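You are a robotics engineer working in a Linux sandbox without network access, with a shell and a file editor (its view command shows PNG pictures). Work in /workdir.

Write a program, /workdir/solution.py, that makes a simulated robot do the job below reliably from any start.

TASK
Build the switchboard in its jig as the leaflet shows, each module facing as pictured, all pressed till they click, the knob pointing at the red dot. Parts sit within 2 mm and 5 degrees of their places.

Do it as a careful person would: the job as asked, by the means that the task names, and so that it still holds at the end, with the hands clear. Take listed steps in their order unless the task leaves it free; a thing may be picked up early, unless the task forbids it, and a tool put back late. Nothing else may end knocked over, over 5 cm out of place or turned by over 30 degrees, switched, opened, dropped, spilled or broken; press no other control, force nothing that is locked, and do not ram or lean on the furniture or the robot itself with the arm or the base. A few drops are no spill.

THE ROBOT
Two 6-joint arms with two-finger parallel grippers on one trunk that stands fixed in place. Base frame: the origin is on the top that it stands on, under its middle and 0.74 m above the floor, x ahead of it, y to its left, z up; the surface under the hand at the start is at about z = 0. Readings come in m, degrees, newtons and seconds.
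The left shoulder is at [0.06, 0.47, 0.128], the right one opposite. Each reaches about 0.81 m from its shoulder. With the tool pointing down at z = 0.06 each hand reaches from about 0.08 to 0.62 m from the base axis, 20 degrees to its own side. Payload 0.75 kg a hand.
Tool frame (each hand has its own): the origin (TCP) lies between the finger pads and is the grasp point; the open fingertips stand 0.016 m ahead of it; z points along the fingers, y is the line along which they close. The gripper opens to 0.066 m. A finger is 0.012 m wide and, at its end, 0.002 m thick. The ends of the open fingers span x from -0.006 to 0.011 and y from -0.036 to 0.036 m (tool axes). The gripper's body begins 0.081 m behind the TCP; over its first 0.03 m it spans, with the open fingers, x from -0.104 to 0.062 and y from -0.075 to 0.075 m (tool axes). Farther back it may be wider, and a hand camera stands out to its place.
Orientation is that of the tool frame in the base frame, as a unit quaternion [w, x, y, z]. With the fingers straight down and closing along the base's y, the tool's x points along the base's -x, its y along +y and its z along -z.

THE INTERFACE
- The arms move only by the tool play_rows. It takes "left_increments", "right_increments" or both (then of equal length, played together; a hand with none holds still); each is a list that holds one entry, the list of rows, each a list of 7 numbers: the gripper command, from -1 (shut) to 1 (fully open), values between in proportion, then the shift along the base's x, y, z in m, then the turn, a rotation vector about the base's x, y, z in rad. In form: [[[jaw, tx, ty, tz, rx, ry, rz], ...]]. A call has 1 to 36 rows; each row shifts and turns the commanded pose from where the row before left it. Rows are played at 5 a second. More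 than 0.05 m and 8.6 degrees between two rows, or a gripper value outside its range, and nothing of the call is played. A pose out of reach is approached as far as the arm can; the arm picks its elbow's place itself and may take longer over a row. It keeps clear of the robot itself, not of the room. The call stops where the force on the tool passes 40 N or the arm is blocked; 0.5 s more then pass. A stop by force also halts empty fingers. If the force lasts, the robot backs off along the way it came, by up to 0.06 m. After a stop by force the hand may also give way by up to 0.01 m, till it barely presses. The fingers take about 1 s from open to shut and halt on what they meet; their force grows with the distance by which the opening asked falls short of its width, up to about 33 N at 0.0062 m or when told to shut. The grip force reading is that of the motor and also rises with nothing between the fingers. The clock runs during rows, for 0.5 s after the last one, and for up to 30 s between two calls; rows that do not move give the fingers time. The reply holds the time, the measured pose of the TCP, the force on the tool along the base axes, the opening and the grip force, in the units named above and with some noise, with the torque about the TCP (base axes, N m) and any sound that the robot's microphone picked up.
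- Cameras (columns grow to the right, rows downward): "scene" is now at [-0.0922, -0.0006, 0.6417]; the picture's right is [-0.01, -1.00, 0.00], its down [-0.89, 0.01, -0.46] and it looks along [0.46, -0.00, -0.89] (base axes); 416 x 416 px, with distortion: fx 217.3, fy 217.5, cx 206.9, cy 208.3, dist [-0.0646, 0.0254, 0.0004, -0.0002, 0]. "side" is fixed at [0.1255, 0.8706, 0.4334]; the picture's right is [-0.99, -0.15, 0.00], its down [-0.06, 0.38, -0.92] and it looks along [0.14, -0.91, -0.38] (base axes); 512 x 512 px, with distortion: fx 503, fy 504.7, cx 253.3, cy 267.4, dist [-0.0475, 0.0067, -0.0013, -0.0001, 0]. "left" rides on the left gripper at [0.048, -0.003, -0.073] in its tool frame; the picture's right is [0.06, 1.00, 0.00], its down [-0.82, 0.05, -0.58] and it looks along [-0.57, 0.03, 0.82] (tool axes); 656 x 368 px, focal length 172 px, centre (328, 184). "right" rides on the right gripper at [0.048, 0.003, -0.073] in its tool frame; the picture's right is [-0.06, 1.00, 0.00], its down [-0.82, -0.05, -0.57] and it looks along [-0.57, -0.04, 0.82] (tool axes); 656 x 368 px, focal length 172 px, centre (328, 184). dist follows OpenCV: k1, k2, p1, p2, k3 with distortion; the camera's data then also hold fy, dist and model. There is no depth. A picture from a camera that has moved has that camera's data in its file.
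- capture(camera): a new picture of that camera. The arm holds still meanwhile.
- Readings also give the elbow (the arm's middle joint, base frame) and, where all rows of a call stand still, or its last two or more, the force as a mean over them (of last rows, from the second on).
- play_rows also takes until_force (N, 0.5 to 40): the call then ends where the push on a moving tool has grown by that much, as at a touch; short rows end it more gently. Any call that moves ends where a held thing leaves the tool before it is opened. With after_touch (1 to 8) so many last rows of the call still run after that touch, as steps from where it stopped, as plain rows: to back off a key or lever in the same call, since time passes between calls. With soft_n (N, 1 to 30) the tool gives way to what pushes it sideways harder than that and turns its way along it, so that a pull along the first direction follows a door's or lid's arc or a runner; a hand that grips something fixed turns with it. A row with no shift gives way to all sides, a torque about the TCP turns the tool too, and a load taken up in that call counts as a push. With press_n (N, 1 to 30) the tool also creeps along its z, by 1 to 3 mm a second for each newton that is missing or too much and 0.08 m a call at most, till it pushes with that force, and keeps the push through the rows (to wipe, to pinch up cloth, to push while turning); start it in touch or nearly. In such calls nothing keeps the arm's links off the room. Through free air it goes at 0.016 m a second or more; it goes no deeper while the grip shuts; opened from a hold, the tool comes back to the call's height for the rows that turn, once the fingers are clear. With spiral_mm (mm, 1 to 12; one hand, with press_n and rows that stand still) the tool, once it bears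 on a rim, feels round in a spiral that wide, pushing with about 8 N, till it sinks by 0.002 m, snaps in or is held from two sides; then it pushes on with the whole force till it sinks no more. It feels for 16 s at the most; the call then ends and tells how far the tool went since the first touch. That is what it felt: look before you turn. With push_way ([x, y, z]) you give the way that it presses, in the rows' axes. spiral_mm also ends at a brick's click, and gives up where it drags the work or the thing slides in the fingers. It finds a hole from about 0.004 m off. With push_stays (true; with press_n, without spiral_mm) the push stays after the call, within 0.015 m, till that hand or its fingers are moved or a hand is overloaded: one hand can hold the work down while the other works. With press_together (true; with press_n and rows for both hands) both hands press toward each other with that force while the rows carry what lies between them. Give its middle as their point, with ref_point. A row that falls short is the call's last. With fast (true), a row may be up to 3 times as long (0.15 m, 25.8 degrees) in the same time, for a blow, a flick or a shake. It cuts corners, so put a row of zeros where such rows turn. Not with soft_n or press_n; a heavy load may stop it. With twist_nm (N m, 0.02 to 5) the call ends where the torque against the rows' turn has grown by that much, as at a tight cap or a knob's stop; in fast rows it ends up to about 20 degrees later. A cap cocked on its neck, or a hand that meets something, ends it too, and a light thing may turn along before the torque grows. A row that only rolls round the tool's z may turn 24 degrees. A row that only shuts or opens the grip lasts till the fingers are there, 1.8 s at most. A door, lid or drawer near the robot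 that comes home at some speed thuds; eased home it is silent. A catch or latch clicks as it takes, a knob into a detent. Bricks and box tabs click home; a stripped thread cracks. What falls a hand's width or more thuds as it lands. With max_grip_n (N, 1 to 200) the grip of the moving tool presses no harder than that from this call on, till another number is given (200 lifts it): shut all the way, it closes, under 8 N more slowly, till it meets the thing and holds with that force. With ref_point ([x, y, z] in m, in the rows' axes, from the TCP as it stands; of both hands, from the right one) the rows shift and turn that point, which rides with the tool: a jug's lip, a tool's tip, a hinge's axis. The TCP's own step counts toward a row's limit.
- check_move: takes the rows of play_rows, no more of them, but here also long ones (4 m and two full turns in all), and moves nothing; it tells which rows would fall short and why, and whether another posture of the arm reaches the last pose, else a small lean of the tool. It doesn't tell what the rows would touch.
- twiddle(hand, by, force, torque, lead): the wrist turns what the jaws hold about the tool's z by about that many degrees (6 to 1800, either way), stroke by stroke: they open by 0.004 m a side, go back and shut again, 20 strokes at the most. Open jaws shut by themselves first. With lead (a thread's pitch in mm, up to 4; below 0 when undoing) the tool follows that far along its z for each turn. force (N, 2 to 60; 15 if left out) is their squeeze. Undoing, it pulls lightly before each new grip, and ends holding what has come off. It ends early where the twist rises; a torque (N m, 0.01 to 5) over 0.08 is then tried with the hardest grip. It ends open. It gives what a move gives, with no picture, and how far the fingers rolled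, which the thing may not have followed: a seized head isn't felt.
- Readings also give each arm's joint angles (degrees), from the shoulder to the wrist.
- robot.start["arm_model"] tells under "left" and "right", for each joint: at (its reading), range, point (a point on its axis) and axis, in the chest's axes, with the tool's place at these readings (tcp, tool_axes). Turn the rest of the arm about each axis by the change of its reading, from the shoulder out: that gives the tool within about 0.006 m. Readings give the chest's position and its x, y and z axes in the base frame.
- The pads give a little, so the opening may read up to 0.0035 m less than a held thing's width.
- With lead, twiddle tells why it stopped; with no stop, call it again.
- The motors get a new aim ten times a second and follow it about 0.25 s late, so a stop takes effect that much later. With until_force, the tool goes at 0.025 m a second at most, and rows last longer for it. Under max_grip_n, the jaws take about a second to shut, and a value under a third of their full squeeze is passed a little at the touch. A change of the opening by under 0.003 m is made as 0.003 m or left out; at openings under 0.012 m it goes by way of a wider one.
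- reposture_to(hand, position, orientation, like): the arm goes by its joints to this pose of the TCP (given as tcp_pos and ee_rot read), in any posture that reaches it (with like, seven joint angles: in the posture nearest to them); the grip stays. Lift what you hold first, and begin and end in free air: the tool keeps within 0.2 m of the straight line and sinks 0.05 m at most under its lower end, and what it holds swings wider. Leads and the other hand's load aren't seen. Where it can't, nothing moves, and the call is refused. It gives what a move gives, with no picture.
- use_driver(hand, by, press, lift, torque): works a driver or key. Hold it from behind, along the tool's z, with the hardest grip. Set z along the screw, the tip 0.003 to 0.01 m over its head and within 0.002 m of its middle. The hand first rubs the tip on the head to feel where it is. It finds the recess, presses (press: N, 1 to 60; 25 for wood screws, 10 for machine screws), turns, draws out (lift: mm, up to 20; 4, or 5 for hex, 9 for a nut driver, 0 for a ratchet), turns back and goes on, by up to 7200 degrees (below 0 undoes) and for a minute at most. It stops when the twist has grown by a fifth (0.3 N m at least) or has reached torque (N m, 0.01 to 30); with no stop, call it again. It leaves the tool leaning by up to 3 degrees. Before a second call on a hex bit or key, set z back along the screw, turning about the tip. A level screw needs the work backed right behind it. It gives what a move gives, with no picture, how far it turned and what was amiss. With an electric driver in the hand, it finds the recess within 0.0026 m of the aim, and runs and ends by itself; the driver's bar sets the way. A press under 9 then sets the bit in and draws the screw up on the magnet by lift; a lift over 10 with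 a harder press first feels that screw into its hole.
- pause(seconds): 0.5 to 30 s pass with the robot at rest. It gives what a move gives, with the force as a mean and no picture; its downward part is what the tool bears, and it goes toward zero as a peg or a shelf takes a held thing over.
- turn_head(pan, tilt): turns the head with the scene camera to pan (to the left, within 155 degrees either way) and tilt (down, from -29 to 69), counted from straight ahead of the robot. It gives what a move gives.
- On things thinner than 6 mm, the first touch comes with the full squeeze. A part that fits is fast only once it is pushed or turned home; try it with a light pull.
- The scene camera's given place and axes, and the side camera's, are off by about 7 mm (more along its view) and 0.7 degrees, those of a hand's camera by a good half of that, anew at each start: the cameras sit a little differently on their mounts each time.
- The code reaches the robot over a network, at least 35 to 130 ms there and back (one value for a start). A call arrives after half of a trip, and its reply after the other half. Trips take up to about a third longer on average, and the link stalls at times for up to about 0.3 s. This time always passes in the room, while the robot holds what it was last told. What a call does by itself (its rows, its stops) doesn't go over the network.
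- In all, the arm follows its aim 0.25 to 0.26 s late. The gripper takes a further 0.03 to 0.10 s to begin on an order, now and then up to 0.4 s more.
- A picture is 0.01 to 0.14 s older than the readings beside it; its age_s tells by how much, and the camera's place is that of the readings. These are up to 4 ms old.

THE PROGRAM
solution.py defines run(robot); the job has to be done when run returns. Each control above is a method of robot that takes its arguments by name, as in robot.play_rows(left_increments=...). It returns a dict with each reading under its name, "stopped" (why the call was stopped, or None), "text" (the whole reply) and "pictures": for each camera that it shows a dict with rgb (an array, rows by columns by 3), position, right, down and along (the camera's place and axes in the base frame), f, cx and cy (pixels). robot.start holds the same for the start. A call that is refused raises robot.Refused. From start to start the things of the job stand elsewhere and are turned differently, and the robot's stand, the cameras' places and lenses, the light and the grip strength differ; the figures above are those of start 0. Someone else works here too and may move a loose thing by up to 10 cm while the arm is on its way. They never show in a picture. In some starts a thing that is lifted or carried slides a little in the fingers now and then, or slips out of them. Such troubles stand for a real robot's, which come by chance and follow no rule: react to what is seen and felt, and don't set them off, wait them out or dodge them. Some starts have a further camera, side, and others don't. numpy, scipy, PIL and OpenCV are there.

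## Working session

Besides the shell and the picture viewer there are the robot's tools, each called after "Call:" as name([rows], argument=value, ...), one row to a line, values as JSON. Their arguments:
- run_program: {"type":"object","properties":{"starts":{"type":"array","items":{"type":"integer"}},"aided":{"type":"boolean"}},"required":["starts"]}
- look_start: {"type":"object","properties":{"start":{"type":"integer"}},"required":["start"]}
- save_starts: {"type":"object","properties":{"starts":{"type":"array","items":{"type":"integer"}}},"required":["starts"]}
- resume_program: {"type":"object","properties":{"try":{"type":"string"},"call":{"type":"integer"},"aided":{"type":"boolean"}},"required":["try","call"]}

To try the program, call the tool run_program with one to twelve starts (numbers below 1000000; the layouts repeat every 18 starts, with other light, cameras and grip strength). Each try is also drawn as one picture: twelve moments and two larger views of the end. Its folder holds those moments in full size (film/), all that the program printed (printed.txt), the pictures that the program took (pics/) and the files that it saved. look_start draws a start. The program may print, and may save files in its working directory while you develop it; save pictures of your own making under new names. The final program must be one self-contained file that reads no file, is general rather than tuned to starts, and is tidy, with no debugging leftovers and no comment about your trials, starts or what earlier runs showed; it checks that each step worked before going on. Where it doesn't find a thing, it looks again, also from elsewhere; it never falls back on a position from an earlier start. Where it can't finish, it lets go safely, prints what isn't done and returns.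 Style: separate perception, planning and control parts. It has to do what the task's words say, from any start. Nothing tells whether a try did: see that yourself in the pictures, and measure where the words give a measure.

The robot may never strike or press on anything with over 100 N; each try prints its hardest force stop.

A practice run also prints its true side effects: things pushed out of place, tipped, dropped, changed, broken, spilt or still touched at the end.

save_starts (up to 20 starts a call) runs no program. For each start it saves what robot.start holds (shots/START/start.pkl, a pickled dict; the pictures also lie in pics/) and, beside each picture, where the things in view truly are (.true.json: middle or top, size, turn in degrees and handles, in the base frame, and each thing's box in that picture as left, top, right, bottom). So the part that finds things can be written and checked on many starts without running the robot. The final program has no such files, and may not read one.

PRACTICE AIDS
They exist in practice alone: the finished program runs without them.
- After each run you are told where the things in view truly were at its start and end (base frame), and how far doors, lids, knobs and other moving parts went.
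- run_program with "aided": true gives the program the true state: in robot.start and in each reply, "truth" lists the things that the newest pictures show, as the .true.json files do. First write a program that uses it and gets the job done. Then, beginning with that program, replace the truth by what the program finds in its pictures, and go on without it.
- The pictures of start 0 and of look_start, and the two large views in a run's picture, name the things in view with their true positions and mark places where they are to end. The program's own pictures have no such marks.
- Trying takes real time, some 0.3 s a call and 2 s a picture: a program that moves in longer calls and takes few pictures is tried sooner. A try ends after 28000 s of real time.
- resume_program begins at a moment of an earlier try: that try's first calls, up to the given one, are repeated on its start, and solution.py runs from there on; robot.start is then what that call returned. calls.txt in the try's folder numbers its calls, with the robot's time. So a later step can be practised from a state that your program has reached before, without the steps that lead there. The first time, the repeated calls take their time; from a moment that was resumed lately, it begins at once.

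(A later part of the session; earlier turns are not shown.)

```bash
cd /workdir && cat src/g1_planning.py
```

```text
# ======================================================================================
# Planning: the room to move in
# ======================================================================================

EASY_REACH, LEAST_STEADY_ELBOW, AMPLE_ROOM = 0.585, 50 * DEG, 40 * MM
DOWN, CAMERA = np.diag([-1.0, 1.0, -1.0]), (46, 0, -84)


def hand_balls(opening):
    """Balls (x, y, z, radius) in the tool frame round the fingers, and round the rest of the hand."""
    half = opening / 2 / MM
    finger = [(0.5, 1, 14, 3), (6.5, 1, 14, 3), (-1, 3, 8, 5), (6.5, 3, 8, 5), (-3, 5.5, 0, 7), (7, 5.5, 0, 7),
              (-5, 9, -12, 10), (7, 9, -12, 10), (0, 12, -26, 18)]
    fingers = [(x, side * (half + y), z, radius) for x, y, z, radius in finger for side in (1, -1)]
    body = [(0, side * (half + 18), -50, 25) for side in (1, -1)] + [(0, y, -92, 30) for y in (-55, -20, 20, 55)]
    body += [(*CAMERA, 26), (-50, 0, -102, 28), (-85, 0, -102, 30), (0, 0, -140, 48), (0, 0, -195, 48)]
    return np.array(fingers) * MM, np.array(body) * MM


def part_balls(shape, frame):
    """Balls that fill a part's box closely enough that no other part fits between them."""
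    axes = [np.linspace(-half, half, 2 + int(half / (15 * MM))) for half in shape.half]
    points = np.stack(np.meshgrid(*axes), axis=-1).reshape(-1, 3) + shape.centre
    return np.c_[carry(frame, points), np.full(len(points), 6 * MM)]


def place_balls(frames, balls):
    return balls[:, :3] @ np.swapaxes(frames[:, :3, :3], 1, 2) + frames[:, None, :3, 3]


def gap(centres, radii, prisms):
    """For each row of balls, its least distance from the prisms, up to ample room."""
    gaps = np.full(centres.shape[:2], AMPLE_ROOM)
    radii = np.broadcast_to(radii, gaps.shape)
    for prism in prisms:
        low, high = prism.corners.min(0) - AMPLE_ROOM, prism.corners.max(0) + AMPLE_ROOM
        near = centres[..., 2] - radii < high[2]
        for axis in (0, 1):
            near &= (centres[..., axis] - radii < high[axis]) & (centres[..., axis] + radii > low[axis])
        gaps[near] = np.minimum(gaps[near], prism.distance(centres[near]) - radii[near])
    return gaps.min(axis=1)


def strain(margins):
    """The cost of coming near the ends of the joints' ranges; infinite beyond them."""
    ease = np.array([3, 8, 8, 8, 8, 8]) * DEG
    return np.where(margins.min(axis=-1) > 0, np.exp(-np.abs(margins) / ease).sum(axis=-1), np.inf)


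def unsteadiness(joints):
    """The cost of doing fine work with a nearly straight elbow."""
    return np.exp((LEAST_STEADY_ELBOW - joints[..., 2]) / (8 * DEG))


def obliqueness(tools):
    """The cost of doing fine work with a leaning tool."""
    lean = np.linalg.norm(tools[..., :2, 2], axis=-1)
    return 2.3 * lean + 8 * np.maximum(lean - 0.3, 0)


def row_path(model, corners):
    """Joints, a row apart, through some corners: rounded, and gentle at both ends."""
    fine = np.vstack([np.linspace(a, b, 12, endpoint=False) for a, b in zip(corners, corners[1:])] + [corners[-1]])
    tools = model.tool(fine)
    steps = difference(tools[1:], tools[:-1])
    rows = np.maximum(np.linalg.norm(steps[:, :3], axis=1) / (38 * MM), np.linalg.norm(steps[:, 3:], axis=1) / (7.5 * DEG))
    clock = np.r_[0, np.cumsum(rows)]
    ticks = np.linspace(0, clock[-1], int(clock[-1]) + 2)
    path = np.stack([np.interp(ticks, clock, joint) for joint in fine.T], axis=1)
    path = np.vstack([path[:1], path, path[-1:], path[-1:]])
    return (path[:-2] + path[1:-1] + path[2:]) / 3


class Room:
    """The room that an arm has among prisms; only its fingers and load may come near the touchable ones."""

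    def __init__(self, arm, prisms, touchable=()):
        self.arm, self.prisms, self.touchable = arm, list(prisms), list(touchable)

    def raised(self, tools, rise):
        """Tool poses lifted by so much, and drawn in where they would leave the arm's reach."""
        chain = self.arm.chain
        tools = shifted(tools, np.multiply.outer(rise, Z))
        wrist = tools[..., :3, 3] - chain.hand * tools[..., :3, 2] - chain.shoulder
        level = wrist * (1, 1, 0)
        excess = np.linalg.norm(level, axis=-1) - np.sqrt(np.maximum(EASY_REACH ** 2 - wrist[..., 2] ** 2, 0))
        return shifted(tools, -np.clip(excess, 0, rise)[..., None] * unit(level))

    def clearance(self, joints, opening, load=None):
        """For an array of joints, how far the hand, its load and the forearm stay from everything."""
        tools, shoulder = self.arm.model.tool(joints), self.arm.model.shoulder
        fingers, body = hand_balls(opening)
        fingers = fingers if load is None else np.vstack([fingers, load])
        upper, fore, _ = self.arm.chain.links(joints)
        forearm = shoulder + upper[:, None] + np.linspace(0.2, 0.8, 4)[:, None] * fore[:, None]
        hand = place_balls(tools, body)
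        share = np.clip(np.einsum("nbi,ni->nb", hand - shoulder, upper) / self.arm.chain.upper ** 2, 0, 1)
        from_upper_arm = np.linalg.norm(hand - shoulder - share[..., None] * upper[:, None], axis=2) - 35 * MM
        from_shoulder = np.linalg.norm(tools[:, :3] @ np.r_[np.multiply(CAMERA, MM), 1] - shoulder, axis=1) - 0.145
        return np.min([gap(place_balls(tools, fingers), fingers[:, 3], self.prisms), from_shoulder,
                       gap(hand, body[:, 3], self.prisms + self.touchable), gap(forearm, 45 * MM, self.prisms),
                       (np.minimum(hand[..., 2], from_upper_arm) - body[:, 3]).min(axis=1)], axis=0)

    def cost(self, tools, opening, margin=0.0):
        """How awkward and how cramped each of an array of tool poses is; infinite if impossible."""
        joints = self.arm.model.joints(tools)
        cost = strain(self.arm.chain.margins(joints))
        for barred in self.arm.barred:
            cost += 3 * np.exp(-np.sum(((joints - barred) / (12 * DEG)) ** 2, axis=-1))
        possible = np.isfinite(cost)
        if possible.any():
            room = self.clearance(joints[possible], opening) - margin
            cost[possible] += np.where(room > 0, 2 * np.exp(-np.abs(room) / (7 * MM)), np.inf)
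        return cost

    def route(self, goal, opening, load=None):
        """The joints, row by row, of a short and clear way to a tool pose; None if there is none."""
        chain, model, ends = self.arm.chain, self.arm.model, np.array([self.arm.tool, goal])
        first, last = self.arm.joints, model.joints(goal)
        least_room = min(2 * MM, self.clearance(np.array([first, last]), opening, load).min() - 2 * MM)
        best, best_cost = None, np.inf
        for height in (0.0, 0.085, 0.12, 0.16, 0.22, 0.3):
            lifted = self.raised(ends, np.maximum(height - ends[:, 2, 3], 0))
            high = model.joints(lifted)
            middle = model.tool(high.mean(axis=0))
            inward = lifted[:, :3, 3].mean(axis=0) - middle[:3, 3]
            outward = unit((middle[:3, 3] - chain.shoulder) * (1, 1, 0))
            for detour in (0 * inward, inward, inward - 0.08 * outward, 0.08 * outward):
                corners = np.array([first, high[0], model.joints(shifted(middle, detour)), high[1], last])
                corners[1:-1] = np.clip(corners[1:-1], chain.lowest, chain.highest)
                path = row_path(model, corners)
                between = np.vstack([path, (path[1:] + path[:-1]) / 2])
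                tools = model.tool(between)
                low = np.vstack([hand_balls(opening)[0]] + ([] if load is None else [load]))
                over_table = (place_balls(tools, low)[..., 2] - low[:, 3]).min(axis=1)
                room = np.minimum(self.clearance(between, opening, load), over_table)
                cost = len(path) + 12 * np.sum(np.exp(-np.minimum(room, AMPLE_ROOM) / (7 * MM)))
                if room.min() > least_room and cost < best_cost:
                    best, best_cost = path, cost
            if best is not None and best_cost < 1.3 * len(best):
                break
        return best


def look_pose(rooms, place):
    """The arm and tool pose from which a place on the table is best seen; None if it cannot be."""
    leans = [0 * X] + [spin(2, way * DEG) @ X * lean * DEG for lean in (15, 30, 45) for way in range(0, 360, 45)]
    rotations = (turn(leans)[:, None] @ spin(2, np.arange(0, 360, 30) * DEG) @ DOWN).reshape(-1, 3, 3)
    distances = np.repeat([0.07, 0.1, 0.14], len(rotations))
    tools = pose(place, np.tile(rotations, (3, 1, 1))) @ pose(-0.025 * X - np.outer(distances, Z))
    poorness = 12 * distances + 1.3 * np.linalg.norm(tools[:, :2, 2], axis=1)
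    best, best_cost = None, np.inf
    for room in rooms:
        arm = room.arm
        travel = np.abs(arm.model.joints(tools) - arm.joints).max(axis=1)
        cost = room.cost(tools, FULL_OPENING, 5 * MM) + poorness + 0.15 * travel + 0.4 * arm.parked
        if cost.min() < best_cost:
            best, best_cost = (arm, tools[cost.argmin()]), cost.min()
    return best


def calibration_poses(room, jig):
    """Tool poses, as unlike each other as may be, from which an arm's camera sees the jig."""
    heading = spin(2, np.arctan2(*(jig[:3, 3] - room.arm.chain.shoulder)[1::-1]))
    poses = []
    for out, aside, height, yaw, roll, pitch in (
            (-0.05, 0, 0.15, 0, 0, 0), (-0.08, 0, 0.13, 0, 0, -25), (-0.06, 0.04, 0.13, 0, -25, 0),
            (-0.03, 0.03, 0.11, 80, 0, 0), (-0.06, -0.04, 0.13, -30, 25, 0), (-0.04, -0.03, 0.12, -80, 0, 0),
            (-0.01, 0, 0.10, -150, 0, -10)):
        rotation = heading @ turn(np.array([roll, pitch, 0]) * DEG) @ spin(2, yaw * DEG) @ DOWN
        options = np.array([pose(jig[:3, 3] + heading @ (out - back, aside, height + up) + ahead * X, rotation)
                            for ahead in (0, 0.04, 0.08) for back, up in ((0, 0), (0.03, 0), (0.06, 0), (0.03, 0.04), (0.1, 0.02))])
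        poses.extend(options[room.cost(options, FULL_OPENING, 20 * MM) < 1.5][:1])
    return poses


# ======================================================================================
# Planning: how to hold each part, and the moves that take it to its seat
# ======================================================================================

STANDOFF, LIFT, CARRYING_HEIGHT = 60 * MM, 40 * MM, 85 * MM
REGRASP_COST = 1.2
SEAT_TURNS = {"pilot": (0, np.pi), "plate": (0, np.pi)}


class Grasp:
    """A tool pose in a part's frame, and the turns of the part in its seat for which it will do.

    In a rough grasp the part's pose is not well known, so it can only be put down and looked at again.
    """

    def __init__(self, tool, width, opening, seat_turns=(), rough=False):
        self.tool, self.width, self.opening, self.seat_turns, self.rough = tool, width, opening, seat_turns, rough

    def as_taken(self, tool):
        """This grasp when made with the tool at another pose: the fingers square and centre the part."""
        pinch = self.tool @ PINCH
        slip = difference(inverse(pinch) @ tool @ PINCH, np.eye(4)) * (1, 0, 1, 0, 1, 0)
        return Grasp(pinch @ moved(np.eye(4), slip) @ inverse(PINCH), self.width, self.opening, self.seat_turns, self.rough)


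def pinches(point, closing, leans, width, opening, seat_turns=()):
    """Grasps with the fingertips by a point (mm), closing along y as turned by closing, leaning about that line."""
    grasps = []
    for lean in leans:
        for flip in (0, np.pi):
            rotation = closing @ spin(1, lean * DEG) @ spin(2, flip) @ DOWN
            tool = pose(np.multiply(point, MM) + 1.5 * MM * rotation[:, 2], rotation) @ inverse(PINCH)
            grasps.append(Grasp(tool, width * MM, opening * MM, seat_turns if abs(lean) < 40 else ()))
    return grasps


@cache
def grasps_for(kind):
    along_x, along_y, along_z = spin(2, np.pi / 2), np.eye(3), spin(0, np.pi / 2)
    slight = (0, 15, -15)
    steep = tuple(side * lean for lean in (31, 38, 46, 53, 60, 88, 128, 140) for side in (1, -1)) + (180,)
    slanted = (0, 20, -20, 35, -35, 50, -50)
    if kind == "grid":
        end, rail = (GRID_SIZE[0] - 8 * PITCH + DIVIDER) / 2, (GRID_SIZE[1] - SLOT_DEPTH) / 2
        return (pinches((-PITCH / 2, 0, 4.5), along_x, slight + slanted[3:], PITCH + DIVIDER, 44, (0,))
                + [grasp for x in span(GRID_SIZE[0] - end) for grasp in pinches((x, 0, 4.5), along_x, slanted, end, 30)]
                + [grasp for y in span(GRID_SIZE[1] - rail) for grasp in pinches((PITCH, y, 4.5), along_y, slanted, rail, 36)])
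    if kind == "plate":
        end, rail = np.subtract(PLATE_SIZE[:2], PLATE_WINDOW) / 2
        return ([grasp for x, seat_turn in ((8, 0), (-8, np.pi)) for y in span(PLATE_SIZE[1] - rail)
                 for grasp in pinches((x, y, 6.8), along_y, slight + (25, -25) + slanted[3:], rail, 40, (seat_turn,))]
                + [grasp for x in span(PLATE_SIZE[0] - end) for grasp in pinches((x, 0, 4.5), along_x, slanted, end, 36)])
    if kind == "knob":
        return ([grasp for yaw in np.arange(0, 180, 30) * DEG
                 for grasp in pinches((0, 0, 7.0), spin(2, yaw), slight + slanted[3:], KNOB_WIDTH, 45, (0,))]
                + pinches((0, 0, KNOB_HEIGHT / 2), along_y, steep, KNOB_WIDTH, 45))
    width, seat_turns = NARROW if kind in NARROW_KINDS else WIDE, SEAT_TURNS.get(kind, (0,))
    grasps = (pinches((0, 0, 24.5), along_y, slight, MODULE_LENGTH, 58, seat_turns)
              + pinches((0, 0, 22.5), along_y, steep, MODULE_LENGTH, 58, seat_turns)
              + pinches((0, 0, 22.5), along_x, slight + steep, width, width + 13))
    endways = [side * 90 + lean for side in (1, -1) for lean in slanted]
    return grasps + (pinches((0, 0, 16.2), along_z, endways, 32.4, 48) if width == NARROW else [])


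def rough_grasps(part):
    """Grasps for a small part that are askew to the planned ones, each with a cost for being so."""
    for grasp in grasps_for(part.kind):
        pinch = part.frame @ grasp.tool @ PINCH
        for skew, roll in product((0, 14, -14, 28, -28), (0, 12, -12)):
            askew = moved(pinch, np.r_[0, 0, 0, skew * DEG * Z]) @ pose(rotation=spin(0, roll * DEG))
            across = 2 * np.abs(carry(inverse(askew) @ part.frame, part.shape.corners)[:, 1]).max()
            opening = min(across + 12 * MM, FULL_OPENING)
            if askew[2, 2] < -0.4 and opening > across + 5 * MM and askew[2, 3] > abs(askew[2, 1]) * opening / 2 + 3 * MM:
                tool = inverse(part.frame) @ askew @ inverse(PINCH)
                yield Grasp(tool, grasp.width, opening, rough=True), abs(skew) / 40 + abs(roll) / 20


def grasp_as_held(kind, tool):
    """The grasp for a tool pose seen in a part's frame; it will not do for seating if far from all planned ones."""
    grasps = grasps_for(kind)
    slips = [difference(tool @ PINCH, grasp.tool @ PINCH) / np.repeat([5 * MM, 16 * DEG], 3) for grasp in grasps]
    nearest = int(np.argmin(np.linalg.norm(slips, axis=1)))
    planned = grasps[nearest]
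    return Grasp(tool, planned.width, planned.opening, planned.seat_turns if length(slips[nearest]) < 1.2 else ())


class MovePlanner:
    """Finds the cheapest chain of moves from where a part is to its seat, by way of free places."""

    def __init__(self, bench, part, seat):
        self.bench, self.part, self.seat = bench, part, seat
        self.rooms = [bench.room(arm, part) for arm in bench.arms]
        self.choices = [(room, grasp) for room in self.rooms for grasp in grasps_for(part.kind)]

    def first_grasp(self):
        """The arm and the grasp to pick the part up with, or None."""
        rooms = {room: self.bench.room(room.arm, self.part, at_board=self.bench.on_board(self.part)) for room in self.rooms}
        picking = np.array([self._handling(rooms[room], grasp, self.part.frame[None])[0] for room, grasp in self.choices])
        for choice, _ in self._search(picking):
            return choice[0].arm, choice[1]
        options = [(self._handling(room, grasp, self.part.frame[None])[0] + extra, room.arm, grasp)
                   for grasp, extra in rough_grasps(self.part) for room in rooms.values()]
        cost, arm, grasp = min(options, key=lambda option: option[0], default=(np.inf, None, None))
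        return (arm, grasp) if np.isfinite(cost) else None

    def destination(self, arm, grasp):
        """Where an arm should take the part that it holds so: the seat, a resting pose, or None."""
        self.choices.append((self.bench.room(arm, self.part), grasp))
        picking = np.r_[np.full(len(self.choices) - 1, np.inf), 0]
        found = [target for _, target in self._search(picking)]
        self.choices.pop()
        return found[0] if found else None

    def resting_pose(self, arm, grasp):
        """A handy pose in which an arm can put the part that it holds so back on the same side, or None."""
        frames, detours = self._stops([rest_of(self.part.frame)], 90)
        cost = self._handling(self.bench.room(arm, self.part), grasp, frames) + detours
        cost += np.min([np.minimum(self._handling(*choice, frames), 10) for choice in self.choices], axis=0)
        return frames[cost.argmin()] if np.isfinite(cost).any() else None

    def _search(self, picking):
        """The best first choice and its target, in a list that is empty if there is none."""
        seating, seats = zip(*(self._seating(room.arm, grasp) for room, grasp in self.choices))
        best, best_cost = [], np.inf
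        stages = (((), 0, REGRASP_COST + 0.3), (("upright",), 45, 2 * REGRASP_COST + 1.0),
                  (("upright", "left side", "right side"), 70, np.inf))
        for rests, count, good_enough in stages:
            to_go, targets = np.array(seating), list(seats)
            if rests:
                frames, detours = self._stops(rests if self.part.shape.radius < 0.05 else rests[:1], count)
                useful = np.isfinite(np.minimum(picking, seating)) | (len(rests) > 1)
                handling = np.array([self._handling(*choice, frames) if wanted else np.full(len(frames), np.inf)
                                     for choice, wanted in zip(self.choices, useful)])
                for _ in range(3 if len(frames) else 0):
                    by_stop = handling + detours + REGRASP_COST + (handling + to_go[:, None]).min(axis=0)
                    for index in np.flatnonzero(by_stop.min(axis=1) < to_go):
                        to_go[index], targets[index] = by_stop[index].min(), frames[by_stop[index].argmin()]
            index = np.argmin(picking + to_go)
            if picking[index] + to_go[index] < best_cost:
                best, best_cost = [(self.choices[index], targets[index])], picking[index] + to_go[index]
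            if best_cost < good_enough:
                break
        return best

    def _stops(self, rests, count):
        """Resting poses at the free places that are least out of the way, and the cost of each detour."""
        places, prisms = self.bench.places, self.rooms[0].prisms
        free = gap(places[:, None] + 0.02 * Z, min(self.part.shape.half[:2]) + 30 * MM, prisms) > 0
        detours = (np.linalg.norm(places - self.seat[:3, 3], axis=1)
                   + 0.5 * np.linalg.norm(places - self.part.frame[:3, 3], axis=1))
        yaws = np.arange(0, 360, 30) * DEG
        chosen = np.flatnonzero(free)[np.argsort(detours[free])[:count]]
        frames = np.array([resting(self.part.kind, rest, places[index], yaws) for index in chosen for rest in rests])
        frames, balls = frames.reshape(-1, 4, 4), part_balls(self.part.shape, np.eye(4))
        clear = gap(place_balls(frames, balls), balls[:, 3], prisms) > 15 * MM
        return frames[clear], np.repeat(detours[chosen], len(rests) * len(yaws))[clear]

    @staticmethod
    def _handling(room, grasp, frames):
        """The cost of picking up or putting down a part at each of these poses."""
        tools = frames @ grasp.tool
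        cost = np.where(tools[:, 2, 2] < -np.cos(62 * DEG), 0.25 * (1 + tools[:, 2, 2]), np.inf)
        for share, poses in ((0.6, tools), (0.2, tools @ pose(-STANDOFF * Z)), (0.2, room.raised(tools, LIFT))):
            possible = np.isfinite(cost)
            if possible.any():
                cost[possible] += share * room.cost(poses[possible], grasp.opening)
        return cost

    def _seating(self, arm, grasp):
        """The cost of seating the part with a grasp, and the part's pose in its seat."""
        options = [(np.inf, None)]
        for seat_turn in grasp.seat_turns:
            room, seat = self.bench.room(arm, self.part, at_board=True), self.seat @ flat_pose(0, 0, 0, seat_turn)
            tool = seat @ grasp.tool
            above = room.cost(room.raised(tool, CARRYING_HEIGHT - seat[2, 3])[None], grasp.opening)[0]
            if np.isfinite(above):
                entering = ENTRIES[self.part.kind].best_way(room, seat, grasp)[0]
                options.append((0.3 * above + 0.7 * entering + obliqueness(tool), seat))
        return min(options, key=lambda option: option[0])


# ======================================================================================
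# Planning: the order of the job, and how each part is led into its seat
# ======================================================================================

GRID_TOP = RAIL_TOP + GRID_SIZE[2]
MODULE_SEAT = GRID_TOP - BODY_HEIGHT
STEPS = [("grid", 0.0, RAIL_TOP), ("pilot", -3.5 * PITCH, MODULE_SEAT), ("rocker", -2.5 * PITCH, MODULE_SEAT),
         ("rocker", -1.5 * PITCH, MODULE_SEAT), ("rocker", -0.5 * PITCH, MODULE_SEAT),
         ("regulator", PITCH, MODULE_SEAT), ("outlet", 3 * PITCH, MODULE_SEAT), ("plate", 0.0, GRID_TOP),
         ("knob", PITCH, MODULE_SEAT + MODULE_HEIGHT + 0.5)]


class Entry:
    """A way into a seat, one corner first: that corner dips in well clear, slides home and guides the rest.

    Each key gives, in mm, how far the corner is clear in x and in y and how deep under the rim it is,
    and what share of the rise the opposite edges still have in x and in y. The first keys lie in free air.
    """

    FREE_KEYS = 4

    def __init__(self, size, rim, least_depth, rise, keys, sides=(1, -1), is_window=False):
        self.size, self.rim, self.rise, self.is_window = np.array(size), rim, np.array(rise), is_window
        self.least_depth = least_depth
        steps = list(keys[:self.FREE_KEYS])
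        for key in keys[self.FREE_KEYS:]:
            change = np.abs(np.subtract(key, steps[-1])) * np.r_[1, 1, 0.7, rise]
            steps.extend(np.linspace(steps[-1], key, int(change.max() / 1.3) + 2)[1:])
        self.ways = {corner: np.array([self._pose(np.array(key), np.array(corner)) for key in steps])
                     for corner in product(sides, (1, -1))}

    def _pose(self, key, corner):
        slope = key[3:] * self.rise / self.size * corner
        rotation, low = turn([-slope[1], slope[0], 0]), np.r_[self.size / 2 * corner, 0]
        clear = key[:2] * corner * (1 if self.is_window else -1)
        return pose((low + np.r_[clear, self.rim - key[2]] - rotation @ low) * MM, rotation)

    def has_entered(self, frame):
        """Whether a part at this pose in its seat's frame is in line with the seat and under its rim."""
        offset = difference(frame, np.eye(4))
        return length(offset[:2]) < 3.5 * MM and length(offset[3:]) < 10 * DEG and offset[2] < (self.rim - self.least_depth) * MM

    def best_way(self, room, seat, grasp):
        """The cost of the least awkward way in, and the part's poses along it in its seat's frame.

        A part held to one side goes in with its other side first.
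        """
        ways = [way for (_, side), way in self.ways.items() if side * (grasp.tool @ PINCH)[1, 3] < 20 * MM]
        tools = seat @ np.array([[way[0], way[len(way) // 3 + 1], np.eye(4)] for way in ways]) @ grasp.tool
        cost = room.cost(tools.reshape(-1, 4, 4), grasp.opening).reshape(len(ways), -1).mean(axis=1)
        cost += unsteadiness(room.arm.model.joints(tools)).max(axis=1)
        return cost.min(), ways[cost.argmin()]


# Where a module slides, its tilt changes too, so that the wrist makes that move and not the stiff shoulder.
MODULE_KEYS = [(-1, 3.5, -29, 0.9, 1), (-1, 3.5, -18, 0.9, 1), (-1, 3.5, -11, 0.9, 1), (-1, 3.5, -5.5, 0.9, 1),
               (3.3, 3.5, -2.5, 1, 1), (3.3, 3.5, 2.8, 1, 1), (-3, -3, 3.3, 0.82, 0.75),
               (-3, -3, 7.5, 0.35, 0.35), (-1.5, -1.5, 9.5, 0, 0), (0, 0, 12, 0, 0)]
FRAME_KEYS = [(2, 2.5, -24, 1, 1), (2, 2.5, -14, 1, 1), (2, 2.5, -8, 1, 1), (2, 2.5, -3, 1, 1),
              (2, 2.5, 4, 1, 1), (-2.7, 2.5, 4, 0.4, 1), (-2.7, 2.5, 4.5, 0, 1),
              (-1, -2.7, 4.5, 0, 0.8), (-0.5, -1.5, 5.5, 0, 0), (0, 0, 6, 0, 0)]
KNOB_KEYS = [(0, 0, depth, 0, 0) for depth in (-22, -13, -9, -6, 5)]
ENTRIES = {
    "grid": Entry(GRID_SIZE[:2], STOP_TOP - RAIL_TOP, 2.0, (7, 8), FRAME_KEYS),
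    "plate": Entry(PLATE_WINDOW, MODULE_SEAT + MODULE_HEIGHT - GRID_TOP, 1.0, (7, 7), FRAME_KEYS, is_window=True),
    "knob": Entry((5.6, 5.6), SHAFT_TOP - MODULE_HEIGHT - 0.5, 2.3, (0, 0), KNOB_KEYS, is_window=True),
    **{kind: Entry((width - 2 * CAP_OVERHANG, BODY_LENGTH), GRID_TOP - MODULE_SEAT, 5.0, (rise, 5), MODULE_KEYS, sides)
       for kind, width, rise, sides in (("pilot", NARROW, 3.5, (1, -1)), ("rocker", NARROW, 3.5, (1,)),
                                        ("regulator", WIDE, 5, (1,)), ("outlet", WIDE, 5, (1,)))},
}

# The opening of the fingertips that press a part home, and the height at which they meet it, in mm.
# A rocker is pressed over its pivot, where it does not rock.
PRESSES = {"pilot": (4, 32.2), "rocker": (4, 32.4), "regulator": (31, MODULE_HEIGHT), "outlet": (4, MODULE_HEIGHT),
           "plate": (64, PLATE_SIZE[2]), "knob": (4, KNOB_HEIGHT)}


def lies_in(part, seat):
    """Whether a part that is not held has sunk into a seat with all its corners."""
    shifts = carry(inverse(seat) @ part.frame, part.shape.corners) - part.shape.corners
    return np.abs(shifts[:, :2]).max() < 4.5 * MM and shifts[:, 2].max() < 0.65 * ENTRIES[part.kind].rim * MM


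def press_pose(rooms, kind, seat):
    """The arm, its tool pose and its opening for pressing a part home; None if no arm can."""
    opening, height = np.multiply(PRESSES[kind], MM)
    leans = np.repeat([0, 15, -15, 32, -32], 2) * DEG
    rotations = spin(1, leans) @ spin(2, np.tile([0, np.pi], 5)) @ DOWN
    lowest_corners = pose(np.outer(np.sign(rotations[:, 2, 0].round(3)), 4.9 * MM * X))
    tools = seat @ pose(height * Z, rotations) @ lowest_corners @ inverse(PINCH)
    best, best_cost = None, np.inf
    for room in rooms:
        joints = room.arm.model.joints(tools)
        cost = (room.cost(tools, opening) + room.cost(room.raised(tools, LIFT), opening) + unsteadiness(joints)
                + obliqueness(tools) + 0.15 * np.abs(joints - room.arm.joints).max(axis=1) + 0.4 * room.arm.parked)
        if cost.min() < best_cost:
            best, best_cost = (room.arm, tools[cost.argmin()], opening), cost.min()
    return best
```

```bash
cd /workdir && cat src/g2_bench.py src/f_chain.py src/c_parts.py; cat tmp/x1.py; cat tmp/dev.py
```

```text
# ======================================================================================
# Planning: what is known of the bench
# ======================================================================================

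class Speck:
    """A place where a thing of one of some kinds may lie."""

    def __init__(self, place, kinds, score):
        self.middle, self.kinds, self.score = place * (1, 1, 0), kinds, score

    @property
    def hull(self):
        return disc(self.middle[:2] / MM, 70, (0, 38), "white", 8)


class Bench:
    """The fixtures, the jig with what is fitted in it, the loose parts, and the specks not yet looked at."""

    POST = [disc((0, 0), 116, (0, 55), "dark", 8), beam((0, 0, 0.03), (-0.25, 0, 0.55), 70)]
    ARM_BASE = [disc((0, 0), width, (0, height), "dark", 8).placed(flat_pose(0, 0, 0, np.pi / 8))
                for width, height in ((210, 10), (145, 85), (115, 165))] + [box((-220, 0), span(150), (0, 65), "dark")]

    def __init__(self, arms):
        self.arms, self.leaflet = arms, []
        self.jig, self.board_shape, self.board_prisms = None, SHAPES["jig"], []
        self.places = np.zeros((0, 3))
        self.loose, self.fitted, self.specks = [], [], []

    @property
    def fixtures(self):
        """The leaflet, and the robot's own post and bases where the arms have found them to be."""
        offset = np.mean([arm.model.shoulder - arm.chain.shoulder for arm in self.arms], axis=0) * (1, 1, 0)
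        return (self.leaflet + [prism.placed(pose(offset)) for prism in self.POST]
                + [prism.placed(pose(arm.model.shoulder * (1, 1, 0))) for arm in self.arms for prism in self.ARM_BASE])

    def set_jig(self, jig, leaflet):
        """Takes the jig with its y axis towards the leaflet, which is the way the board is read."""
        away = carry(inverse(jig.frame), leaflet[:3, 3])[1] < 0
        self.jig = Part("jig", jig.frame @ flat_pose(0, 0, 0, np.pi * away))
        width = span(LEAFLET_SIZE[0] + 20)
        self.leaflet = [Prism(rectangle(width, (-5, 200)), rectangle(width, (140, 170)), (0, 275), "white", frame=leaflet)]
        self.board_prisms = [box(span(JIG_SIZE[0]), span(JIG_SIZE[1]), (0, JIG_SIZE[2]), "wood", frame=self.jig.frame),
                             box(span(232), span(96), (0, STOP_TOP), "wood", frame=self.jig.frame)]

    def add_loose(self, part, marks_read):
        """Takes in a small part; with its marks unread, it is taken for a lookalike that is missing."""
        missing = self.missing()
        if not marks_read and part.kind not in missing:
            part.kind = next((kind for kind, _ in lookalikes(part.kind) if kind in missing), part.kind)
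        self.loose.append(part)
        self.specks = [speck for speck in self.specks if length((speck.middle - part.middle)[:2]) > 0.03]

    def add_fitted(self, part, seat):
        self.loose.remove(part)
        self.fitted.append(Part(part.kind, seat))
        self.board_prisms.append(self.fitted[-1].hull)
        to_jig = inverse(self.jig.frame)
        self.board_shape = Shape([prism.placed(to_jig @ each.frame)
                                  for each in [self.jig] + self.fitted for prism in each.shape.prisms], 3.0)
        x, y, z = np.abs(self.board_shape.points.T) / MM
        in_dark_channel = (x < 106) & (y < 24) & (z < GRID_TOP - 1)
        self.board_shape.keep_edges(~in_dark_channel)

    def forget(self, part):
        """Gives up a part's pose, keeping its place as the first to look at."""
        if part in self.loose:
            self.loose.remove(part)
            self.specks.append(Speck(part.middle, MODULE_KINDS if part.kind in MODULE_KINDS else (part.kind,), 2.0))

    def missing(self):
        """The kinds of which not all parts are accounted for."""
        known = [part.kind for part in self.loose + self.fitted]
        wanted = [step[0] for step in STEPS]
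        return {kind for kind in wanted if known.count(kind) < wanted.count(kind)}

    def clicks_owed(self):
        """How many latches, of the fitted parts and of the next one, are not heard to hold. The grid has none."""
        return len(self.fitted) - sum(arm.clicks - arm.pops for arm in self.arms)

    def on_board(self, part):
        return self.jig.hull.distance(part.middle * (1, 1, 0) + 0.01 * Z) < 0

    def solids(self, without=None):
        """Shapes and poses of the known things, as a camera would see them."""
        return [part.solid for part in [self.jig] + self.fitted + self.loose if part is not without]

    def cover(self):
        """Prisms round everything known."""
        return (self.fixtures + self.board_prisms + [part.hull for part in self.loose]
                + [prism for arm in self.arms if arm.parked for prism in arm.prisms()])

    def room(self, arm, without=None, at_board=False):
        missing = self.missing()
        parts = [part for part in self.loose if part is not without]
        board = self.board_prisms + [part.hull for part in parts if self.on_board(part)]
        things = ([part for part in parts if not self.on_board(part)]
                  + [speck for speck in self.specks if speck.score > 0.3 and missing & set(speck.kinds)])
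        prisms = (self.fixtures + [thing.hull for thing in things]
                  + [prism for other in self.arms if other is not arm and other.parked for prism in other.prisms()])
        return Room(arm, prisms, board) if at_board else Room(arm, prisms + board)
# ======================================================================================
# Kinematics: the arms as drawn, and as the hand cameras show them to be
# ======================================================================================

def spin(axis, angles):
    """Rotation matrices about the x, y or z axis (0, 1, 2) for an array of angles."""
    angles = np.asarray(angles, float)
    i, j = (axis + 1) % 3, (axis + 2) % 3
    matrices = np.zeros(angles.shape + (3, 3))
    matrices[..., axis, axis] = 1
    matrices[..., i, i] = matrices[..., j, j] = np.cos(angles)
    matrices[..., j, i], matrices[..., i, j] = np.sin(angles), -np.sin(angles)
    return matrices


class Chain:
    """One arm. Its joints: heading, shoulder, elbow, forearm roll, wrist pitch and wrist roll."""

    def __init__(self, start, side):
        model = start["arm_model"][side]
        points = np.array(model["point"] + [model["tcp"]]) + start["chest position"]
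        self.shoulder = points[1]
        self.upper, self.fore, self.hand = (length(points[j] - points[i]) for i, j in ((1, 3), (3, 5), (5, 7)))
        outward, inward = 62, 75.6
        self.lowest = np.array([-(inward if side == "left" else outward), -175, 23, -110, 20, -167]) * DEG
        self.highest = np.array([outward if side == "left" else inward, -13, 158, 110, 119, 167]) * DEG

    def margins(self, joints):
        """How far each joint is from the nearer end of its range; negative beyond it."""
        return np.minimum(joints - self.lowest, self.highest - joints)

    def links(self, joints):
        """The upper arm and the forearm as vectors, and the tool's rotation, for arrays of joints."""
        q = np.moveaxis(joints, -1, 0)
        upper = spin(2, q[0]) @ spin(1, q[1])
        fore = upper @ spin(1, q[2])
        tool = fore @ spin(0, q[3]) @ spin(1, q[4]) @ spin(0, q[5]) @ spin(1, np.pi / 2)
        return self.upper * upper[..., 0], self.fore * fore[..., 0], tool

    def forward(self, joints):
        upper, fore, tool = self.links(joints)
        return pose(self.shoulder + upper + fore + self.hand * tool[..., 2], tool)

    def solve(self, frames):
        """The joints for tool poses, elbow up; a pose out of reach gives a straight elbow."""
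        wrist = frames[..., :3, 3] - self.hand * frames[..., :3, 2] - self.shoulder
        heading = np.arctan2(wrist[..., 1], wrist[..., 0])
        out, up = np.hypot(wrist[..., 0], wrist[..., 1]), wrist[..., 2]
        cosine = (out ** 2 + up ** 2 - self.upper ** 2 - self.fore ** 2) / (2 * self.upper * self.fore)
        elbow = np.arccos(np.clip(cosine, -1, 1))
        shoulder = -np.arctan2(up, out) - np.arctan2(self.fore * np.sin(elbow), self.upper + self.fore * np.cos(elbow))
        rest = spin(1, -shoulder - elbow) @ spin(2, -heading) @ frames[..., :3, :3] @ spin(1, -np.pi / 2)
        return np.stack([heading, shoulder, elbow, np.arctan2(rest[..., 1, 0], -rest[..., 2, 0]),
                         np.arccos(np.clip(rest[..., 0, 0], -1, 1)),
                         np.arctan2(rest[..., 0, 1], rest[..., 0, 2])], axis=-1)

    def tip_slopes(self, joints):
        """How the fingertips shift and turn with each joint."""
        return difference(self.forward(joints + 1e-5 * np.eye(6)) @ PINCH, self.forward(joints) @ PINCH) / 1e-5

    def loads(self, joints):
        """The torque of the arm's weight about each joint, as a share of the most it can be."""
        q = np.moveaxis(joints, -1, 0)
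        slope = q[1] + q[2]
        hand = np.cos(slope) * np.cos(q[4]) - np.sin(slope) * np.sin(q[4]) * np.cos(q[3])
        elbow = 0.85 * np.cos(slope) + 0.15 * hand
        pitch = np.cos(slope) * np.cos(q[4]) * np.cos(q[3]) - np.sin(slope) * np.sin(q[4])
        roll = -np.cos(slope) * np.sin(q[4]) * np.sin(q[3])
        return np.stack([0 * slope, 0.58 * np.cos(q[1]) + 0.42 * elbow, elbow, roll, pitch, 0 * slope], axis=-1)


class ArmModel:
    """Turns an arm's readings into the true pose of its tool, learning from what its camera sees."""

    DOUBT = np.r_[np.full(6, 3 * DEG), np.full(4, 2 * DEG), np.full(6, 8 * MM), np.full(2, 0.5 * DEG)]

    def __init__(self, chain):
        self.chain = chain
        self.errors = np.zeros(len(self.DOUBT))
        self.sightings = []

    @property
    def shoulder(self):
        return self.chain.shoulder + self._parts(self.errors)[2]

    def _parts(self, errors):
        """Zero errors of the joints, their bending under load, the base's and the tool's offset."""
        return errors[:6], np.r_[0, errors[6:10], 0], errors[10:13], pose(errors[13:16], turn([*errors[16:], 0]))

    def tool(self, joints, errors=None):
        zero, bending, base, tip = self._parts(self.errors if errors is None else errors)
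        return pose(base) @ self.chain.forward(joints + zero + bending * self.chain.loads(joints)) @ tip

    def joints(self, tools):
        zero, bending, base, tip = self._parts(self.errors)
        joints = self.chain.solve(pose(-base) @ tools @ inverse(tip)) - zero
        return joints - bending * self.chain.loads(joints - bending * self.chain.loads(joints))

    def learn(self, joints, in_tool, expected, doubt):
        """Takes in that a thing seen at in_tool should stand at expected, within a covariance."""
        self.sightings.append((joints, in_tool, expected, np.linalg.inv(np.linalg.cholesky(doubt))))
        joints, in_tool, expected, whitening = (np.array(column) for column in zip(*self.sightings))

        def misfit(errors):
            return np.einsum("nij,nj->ni", whitening, difference(self.tool(joints, errors) @ in_tool, expected))

        for _ in range(3):
            now = misfit(self.errors)
            trust = np.repeat(1 / (1 + np.sum(now ** 2, axis=1) / 25), 6)
            slopes = np.array([(misfit(self.errors + 1e-3 * step) - now).ravel() / 1e-3
                               for step in np.diag(self.DOUBT)])
            pull = (slopes * trust) @ now.ravel() + self.errors / self.DOUBT
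            self.errors -= self.DOUBT * np.linalg.solve((slopes * trust) @ slopes.T + np.eye(len(pull)), pull)
# ======================================================================================
# The parts, in mm, each standing on z = 0 and facing +y as in the leaflet
# ======================================================================================

PITCH, SLOT_DEPTH, DIVIDER = 23.0, 42.1, 2.8
GRID_SIZE, PLATE_SIZE, PLATE_WINDOW = (208.0, 73.5, 10.0), (218.0, 86.0, 9.0), (185.0, 46.7)
JIG_SIZE, RAIL_TOP, STOP_TOP = (269.0, 115.2, 10.5), 30.0, 36.8
MODULE_HEIGHT, MODULE_LENGTH, NARROW, WIDE = 30.0, 45.0, 22.2, 45.2
BODY_HEIGHT, BODY_LENGTH, CAP_OVERHANG = 18.0, 41.0, 1.3
KNOB_WIDTH, KNOB_HEIGHT, SHAFT_TOP = 25.0, 13.5, 38.0
LEAFLET_SIZE, LEAFLET_LEAN = (420.0, 300.0), pose(rotation=turn(X * -28 * DEG))
FINGER_TIP, FINGER_MIDDLE, FOOT_SHADOW = 16.0, 3.4, 0.6
FULL_OPENING = 66 * MM
PINCH = pose((FINGER_MIDDLE * MM, 0, FINGER_TIP * MM))


def frame_prisms(size, window, paint):
    zs = (FOOT_SHADOW, size[2])
    return ([box(span(size[0]), (s * window[1] / 2, s * size[1] / 2), zs, paint) for s in (1, -1)]
            + [box((s * window[0] / 2, s * size[0] / 2), span(window[1]), zs, paint) for s in (1, -1)])


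def grid_prisms():
    dividers = [box(np.add(span(DIVIDER), k * PITCH), span(SLOT_DEPTH), (FOOT_SHADOW, GRID_SIZE[2]), "grey")
                for k in (-3, -2, -1, 0, 2)]
    return frame_prisms(GRID_SIZE, (8 * PITCH - DIVIDER, SLOT_DEPTH), "grey") + dividers


def jig_prisms():
    prisms = [box(span(JIG_SIZE[0]), span(JIG_SIZE[1]), (2.5, JIG_SIZE[2]), "wood", 1.2)]
    for s in (1, -1):
        prisms.append(box(span(230), (s * 23.5, s * 48.0), (JIG_SIZE[2], RAIL_TOP + 0.7), "wood", 1.2))
        for t in (1, -1):
            prisms.append(box((t * 104.6, t * 115.7), (s * 24, s * 47.7), (RAIL_TOP + 0.7, STOP_TOP), "blue", 2))
            prisms.append(box((t * 85.1, t * 104.6), (s * 37.3, s * 47.7), (RAIL_TOP + 0.7, STOP_TOP), "blue", 2))
    return prisms


def module_prisms(width):
    return [box(span(width), span(MODULE_LENGTH), (BODY_HEIGHT, MODULE_HEIGHT), "white", 0.6),
            box(span(width - 2 * CAP_OVERHANG), span(BODY_LENGTH), (0, BODY_HEIGHT), "dark", 0.7)]


def printed_dot(centre, diameter, paint):
    return disc(centre, diameter, (MODULE_HEIGHT, MODULE_HEIGHT + 0.1), paint)


def make_shapes():
    paddle = pose((0, 0, 32.4 * MM), turn(X * 5.4 * DEG))
    scale = [printed_dot((17.5 * np.sin(k * np.pi / 3), 17.5 * np.cos(k * np.pi / 3)), 1.4 + 0.45 * k, "dark")
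             for k in range(1, 5)]
    return {
        "jig": Shape(jig_prisms(), 3.0),
        "grid": Shape(grid_prisms(), 3.0),
        "plate": Shape(frame_prisms(PLATE_SIZE, PLATE_WINDOW, "cream"), 3.0),
        "pilot": Shape(module_prisms(NARROW) + [box(span(13.4), span(29.6), (30, 32.2), "red", 0.5)], 1.5),
        "rocker": Shape(module_prisms(NARROW) + [
            box(span(17.1), span(38.2), (-4, 0), "white", 0.3, paddle),
            box(span(11.9), (11.2, 17.1), (0, 0.1), "red", 0, paddle)], 1.5),
        "regulator": Shape(module_prisms(WIDE) + scale + [
            disc((0, 0), 5.6, (MODULE_HEIGHT, SHAFT_TOP), "dark", 12),
            printed_dot((0, 17.5), 4.5, "red")], 1.5),
        "outlet": Shape(module_prisms(WIDE) + [
            printed_dot((0, 12), 8, "dark"),
            printed_dot((9.6, -9.2), 5.6, "dark"), printed_dot((-9.6, -9.2), 5.6, "dark")], 1.5),
        "knob": Shape([disc((0, 0), KNOB_WIDTH, (0, KNOB_HEIGHT), "dark", 32, 0.8),
                       box(span(2.6), (1.0, 11.6), (KNOB_HEIGHT, KNOB_HEIGHT + 0.4), "white")], 1.0),
    }


def finger_prisms(opening):
    """The wedges of both fingers in the tool frame."""
    half = opening / 2 / MM
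    return [Prism(rectangle((-16.6, 16.0), (s * (half + 4.2), s * (half + 21.2))),
                  rectangle((-1.5, 8.3), (s * half, s * (half + 1.7))), (-25, FINGER_TIP), "finger")
            for s in (1, -1)]


def knuckle_prisms(opening):
    """The thick roots of the fingers, which fill much of a hand camera's picture."""
    half = opening / 2 / MM
    return [Prism(rectangle((-30, 25), (s * (half + 6), s * (half + 70))),
                  rectangle((-16.6, 19), (s * (half + 3), s * (half + 70))), (-66, -22), "finger")
            for s in (1, -1)]


SHAPES = make_shapes()
NARROW_KINDS, WIDE_KINDS = ("rocker", "pilot"), ("outlet", "regulator")
MODULE_KINDS = NARROW_KINDS + WIDE_KINDS
RESTS = {"upright": np.eye(3), "left side": turn(Y * 85 * DEG), "right side": turn(Y * -85 * DEG),
         "near end": turn(X * 85 * DEG), "far end": turn(X * -85 * DEG), "face down": turn(Y * np.pi)}


def resting(kind, rest, places, yaws):
    """The poses of a part that rests with its middle over the given places (x, y, z of its support)."""
    shape, rotation = SHAPES[kind], RESTS[rest]
    lift = np.r_[-(rotation @ shape.centre)[:2], -(shape.corners @ rotation[2]).min()]
    return pose(places, turn(np.multiply.outer(yaws, Z))) @ pose(lift, rotation)


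def rest_of(frame):
    """The name of the resting pose that is nearest to a pose."""
    return max(RESTS, key=lambda rest: RESTS[rest][2] @ frame[2, :3])


def lookalikes(kind):
    """The kinds, each with a turn about z, that share their outline with a kind."""
    if kind in WIDE_KINDS:
        return [(other, quarter * np.pi / 2) for other in WIDE_KINDS for quarter in range(4)]
    if kind in NARROW_KINDS:
        return [("pilot", 0), ("rocker", 0), ("rocker", np.pi)]
    return [(kind, 0), (kind, np.pi)] if kind == "grid" else [(kind, 0)]
def experiment(job):
    B=job.bench; part=[p for p in B.loose if p.kind=='plate'][0]; J=B.jig.frame; seat=J@pose((0,0,GRID_TOP*MM)); R=_dbg['R']
    def truth(arm):
        r=R.capture(camera=arm.side); dbg('TRUTH',[(t['name'][:10],t['centre'],t.get('yaw'),t.get('tilt')) for t in r.get('truth',[]) if t['name'] in('face plate','module grid')] if isinstance(r.get('truth'),list) else r.get('truth'))
    arm,home,opening=press_pose([B.room(a,at_board=True) for a in B.arms],'plate',seat)
    job.driver.travel(arm,B.room(arm).raised(home,LIFT),opening)
    arm.go(shifted(home,24*MM*Z),stride=8*MM,rest=2); truth(arm)
    home=job.scout.sight(arm,J)@inverse(J)@home; c=arm.clicks
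    for way in (X,-X,Y,-Y):
        d=J[:3,:3]@way
        arm.go(shifted(home,10*MM*Z),stride=5*MM); arm.go(shifted(home,1*MM*Z),stride=2.5*MM,free=False)
        arm.bear(home,[1.5,3,4.5])
        for k in (1,2,3,4):
            arm.bear(shifted(home,d*k*MM),[4.5,4.5]); dbg('  rub',way,k,mmdeg(difference(inverse(J)@arm.tool,inverse(J)@home))[:3],arm.force,arm.clicks)
        for f in (9,15,21,27):
            arm.bear(shifted(home,d*3*MM),[f-3,f]); dbg('  bear',f,mmdeg(difference(inverse(J)@arm.tool,inverse(J)@home))[:3],arm.force,arm.clicks)
        arm.go(shifted(home,24*MM*Z),stride=8*MM,rest=2); truth(arm)
        if arm.clicks>c: break
    job.stand_back()
import traceback, os
REPLAY = globals().get('REPLAY')
_dbg = {'R': None, 'f': None, 'clock': 0}
def mmdeg(d): return np.r_[d[:3]*1000, np.degrees(d[3:])].round(1)
def dbg(*a):
    R = _dbg['R']; n = sum(e[0] != 'note' for e in R.log) - 1
    c = [e[2]["clock"] for e in R.log[-12:] if isinstance(e[2], dict) and "clock" in e[2]]
    print(f'#{n} {c[-1] if c else 0:.0f}s', *a, file=_dbg['f'], flush=True)
def _wrap(owner, name, before=None, after=None):
    old = owner[name] if isinstance(owner, dict) else getattr(owner, name)
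    static = not isinstance(owner, dict) and isinstance(owner.__dict__[name], staticmethod)
    def new(*a, **k):
        if before: before(*a, **k)
        r = old(*a, **k)
        if after: after(r, *a, **k)
        return r
    if isinstance(owner, dict): owner[name] = new
    else: setattr(owner, name, staticmethod(new) if static else new)
def _fr(f): return f'({f[0,3]:.3f},{f[1,3]:.3f},{f[2,3]:.3f}) {rest_of(f)} y{np.degrees(yaw_of(f)):.0f}'
def _shot(view, tag, things): _dbg['R'].note('fit', view.frame, tag, things)
def _after_refit(r, view, part, *a, **k):
    dbg('   refit', part.kind, '->', None if r is None else f'{r.kind} {r.score:.2f} {mmdeg(difference(r.frame, part.frame))}')
    _shot(view, 'refit' if r else 'FAIL', [((r or part).kind, (r or part).frame)])
def _after_rec(r, view, kinds, place, *a, **k):
    dbg('   recognise', place[:2].round(3), '->', None if r is None else f'{r.kind} {r.score:.2f} {_fr(r.frame)}')
    _shot(view, 'rec', [(r.kind, r.frame)] if r else [])
_wrap(globals(), 'refit', after=_after_refit)
def _after_held(r, view, part, tool, *a, **k):
    pinch = tool @ PINCH
    dbg('   held', part.kind, '->', None if r is None else f'{r.score:.2f} slip {mmdeg(difference(inverse(pinch) @ r.frame @ inverse(part.frame) @ pinch, np.eye(4)))}')
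    _shot(view, 'refit' if r else 'FAIL', [((r or part).kind, (r or part).frame)])
_wrap(globals(), 'refit_held', after=_after_held)
_wrap(globals(), 'recognise', after=_after_rec)
_wrap(globals(), 'find_mount', after=lambda r, *a: dbg('mount', round(r[1], 2), mmdeg(difference(r[0], a[1]))))
_wrap(globals(), 'find_jig_closely', after=lambda r, v, g, **k: (dbg('  jig', round(r.agreement, 2), mmdeg(difference(r.frame, g))), _shot(v, 'jig', [('jig', r.frame)])))
_wrap(Scout, 'find_jig', after=lambda r, s: dbg('jig', _fr(s.bench.jig.frame), [(p.kind, _fr(p.frame)) for p in s.bench.loose]))
_wrap(Scout, '_take_in', after=lambda r, s, v: dbg('specks', [(k.kinds[0][:2], *k.middle[:2].round(2).tolist(), round(k.score, 2)) for k in s.bench.specks if k.score > .1]))
_wrap(Scout, '_examine', before=lambda s, v, k: dbg('examine', k.kinds[0], k.middle[:2].round(3), round(k.score, 2)))
_wrap(Scout, 'sight', after=lambda r, s, arm, board, *a: dbg('   sight board', mmdeg(difference(r, board)), *(('part in board', mmdeg(difference(inverse(r) @ arm.part.frame, np.eye(4)))) if arm.part else ())))
_wrap(Scout, 'sight_laid', after=lambda r, s, arm, part, board: dbg('   laid in board', mmdeg(difference(inverse(s.bench.jig.frame) @ part.frame, np.eye(4)))))
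_wrap(Fitter, 'secure', after=lambda r, s, part, seat: dbg('SECURED', part.kind))
def _after_nudge(r, arm, target): dbg('      step nudge err', mmdeg(difference(inverse(_dbg['board']) @ arm.tool @ PINCH, inverse(_dbg['board']) @ target @ PINCH)), arm.force)
_wrap(Arm, 'nudge', after=_after_nudge)
_wrap(Fitter, 'pick', before=lambda s, arm, part, g: dbg('PICK', arm.side, part.kind, _fr(part.frame), f'lean {np.degrees(np.arccos(min(1, -(part.frame @ g.tool)[2, 2]))):.0f} w{g.width * 1000:.0f}', 'ROUGH' * g.rough))
_wrap(Fitter, 'put_down', before=lambda s, arm, f: dbg('PUT', arm.side, arm.part.kind, _fr(f)))
_wrap(Fitter, 'seat', before=lambda s, arm, f: dbg('SEAT', arm.side, arm.part.kind))
_wrap(Fitter, '_press', before=lambda s, kind, seat: dbg(' PRESS', kind, 'owed', s.bench.clicks_owed()))
_wrap(Fitter, '_push', after=lambda r, arm, home, *a: dbg('  pushed', mmdeg(difference(arm.tool, home)), arm.force, 'clicks', arm.clicks, 'pops', arm.pops))
_wrap(Fitter, '_let_go', before=lambda arm, o: dbg('  let go', _fr(arm.tool @ inverse(arm.grasp.tool)), arm.force))
_wrap(Arm, 'set_jaw', after=lambda r, arm, o, **k: dbg(f'  jaw {o * 1000:.0f} -> {arm.opening * 1000:.1f}'))
_wrap(Job, '_recover', before=lambda s: dbg('!!! MISHAP', traceback.format_exc().strip().splitlines()[-1], [l.split()[-1] for l in traceback.format_exc().splitlines() if l.startswith('  File') and not l.endswith('new')]))
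_plain_run = run
def run(robot):
    np.set_printoptions(suppress=True, linewidth=200, precision=3)
    R = _dbg['R'] = Recorder(robot, *(REPLAY or ())); _dbg['f'] = open(globals().get('DBG', 'dbg.txt'), 'w')
    try: _plain_run(R)
    except BaseException: dbg(traceback.format_exc()); raise
    finally:
        dbg('END', f'cpu {time.process_time():.0f}s')
        if 'DBG' not in globals(): R.save()
def _after_follow(r, arm, path, **k):
    if _dbg.get('entering') and arm.part:
        b = _dbg['board']; p = inverse(b) @ arm.tool @ inverse(arm.grasp.tool); t = inverse(b) @ np.array(path)[-1] @ inverse(arm.grasp.tool)
        dbg('      step', len(path), 'to z', round(t[2, 3] * 1000, 1), 'err', mmdeg(difference(p, t))[:5], arm.force)
_wrap(Arm, 'follow', after=_after_follow)
_wrap(Fitter, '_enter', before=lambda s, arm, ib, b: _dbg.update(entering=True, board=b), after=lambda *a: _dbg.update(entering=False))
_wrap(Scout, 'sight', after=lambda r, *a: _dbg.update(board=r))
_wrap(Job, '_recover', before=lambda s: _dbg.update(entering=False))

# ---- snapshots of the job's state before each move
import io, sys, types
_mod = sys.modules['sol'] = types.ModuleType('sol')
for _n, _c in list(globals().items()):
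    if isinstance(_c, type) and _n in 'Job Bench Arm Driver Scout Fitter Chain ArmModel Part Speck Prism Shape Grasp'.split():
        _c.__module__ = 'sol'; setattr(_mod, _n, _c)
class _P(pickle.Pickler):
    def persistent_id(s, o): return 'robot' if isinstance(o, Recorder) else None
class _U(pickle.Unpickler):
    def persistent_load(s, i): return _dbg['R']
_snaps = {}
def _snap(job, *a):
    f = io.BytesIO(); _P(f).dump(job); _snaps[sum(e[0] != 'note' for e in _dbg['R'].log) - 1] = f.getvalue()
def load_snap(name, call): return _U(io.BytesIO(pickle.load(open(f'/workdir/runs/{name}/snap.pkl', 'rb'))[call])).load()
_wrap(Job, '_move', before=_snap)
_replay_run = run
def run(robot):
    global _plain_run, REPLAY
    if REPLAY and 'DBG' not in globals():
        name, call = REPLAY; REPLAY = None
        def _plain_run(R):
            R.log = [e for e in pickle.load(open(f'/workdir/runs/{name}/log.pkl', 'rb')) if e[0] != 'note'][:call + 1]
            job = load_snap(name, call)
            if 'experiment' in globals(): return experiment(job)
            try:
                for kind, x, z in STEPS[len(job.bench.fitted):]:
                    job._persist(job._fit, kind, job.bench.jig.frame @ pose((x * MM, 0, z * MM)))
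            except Unfinished as reason: print('Not done', reason)
            job.stand_back()
    try: _replay_run(robot)
    finally: pickle.dump(_snaps, open(f'/workdir/runs/{REPLAY[0]}/snap.pkl' if REPLAY else 'snap.pkl', 'wb'))
```

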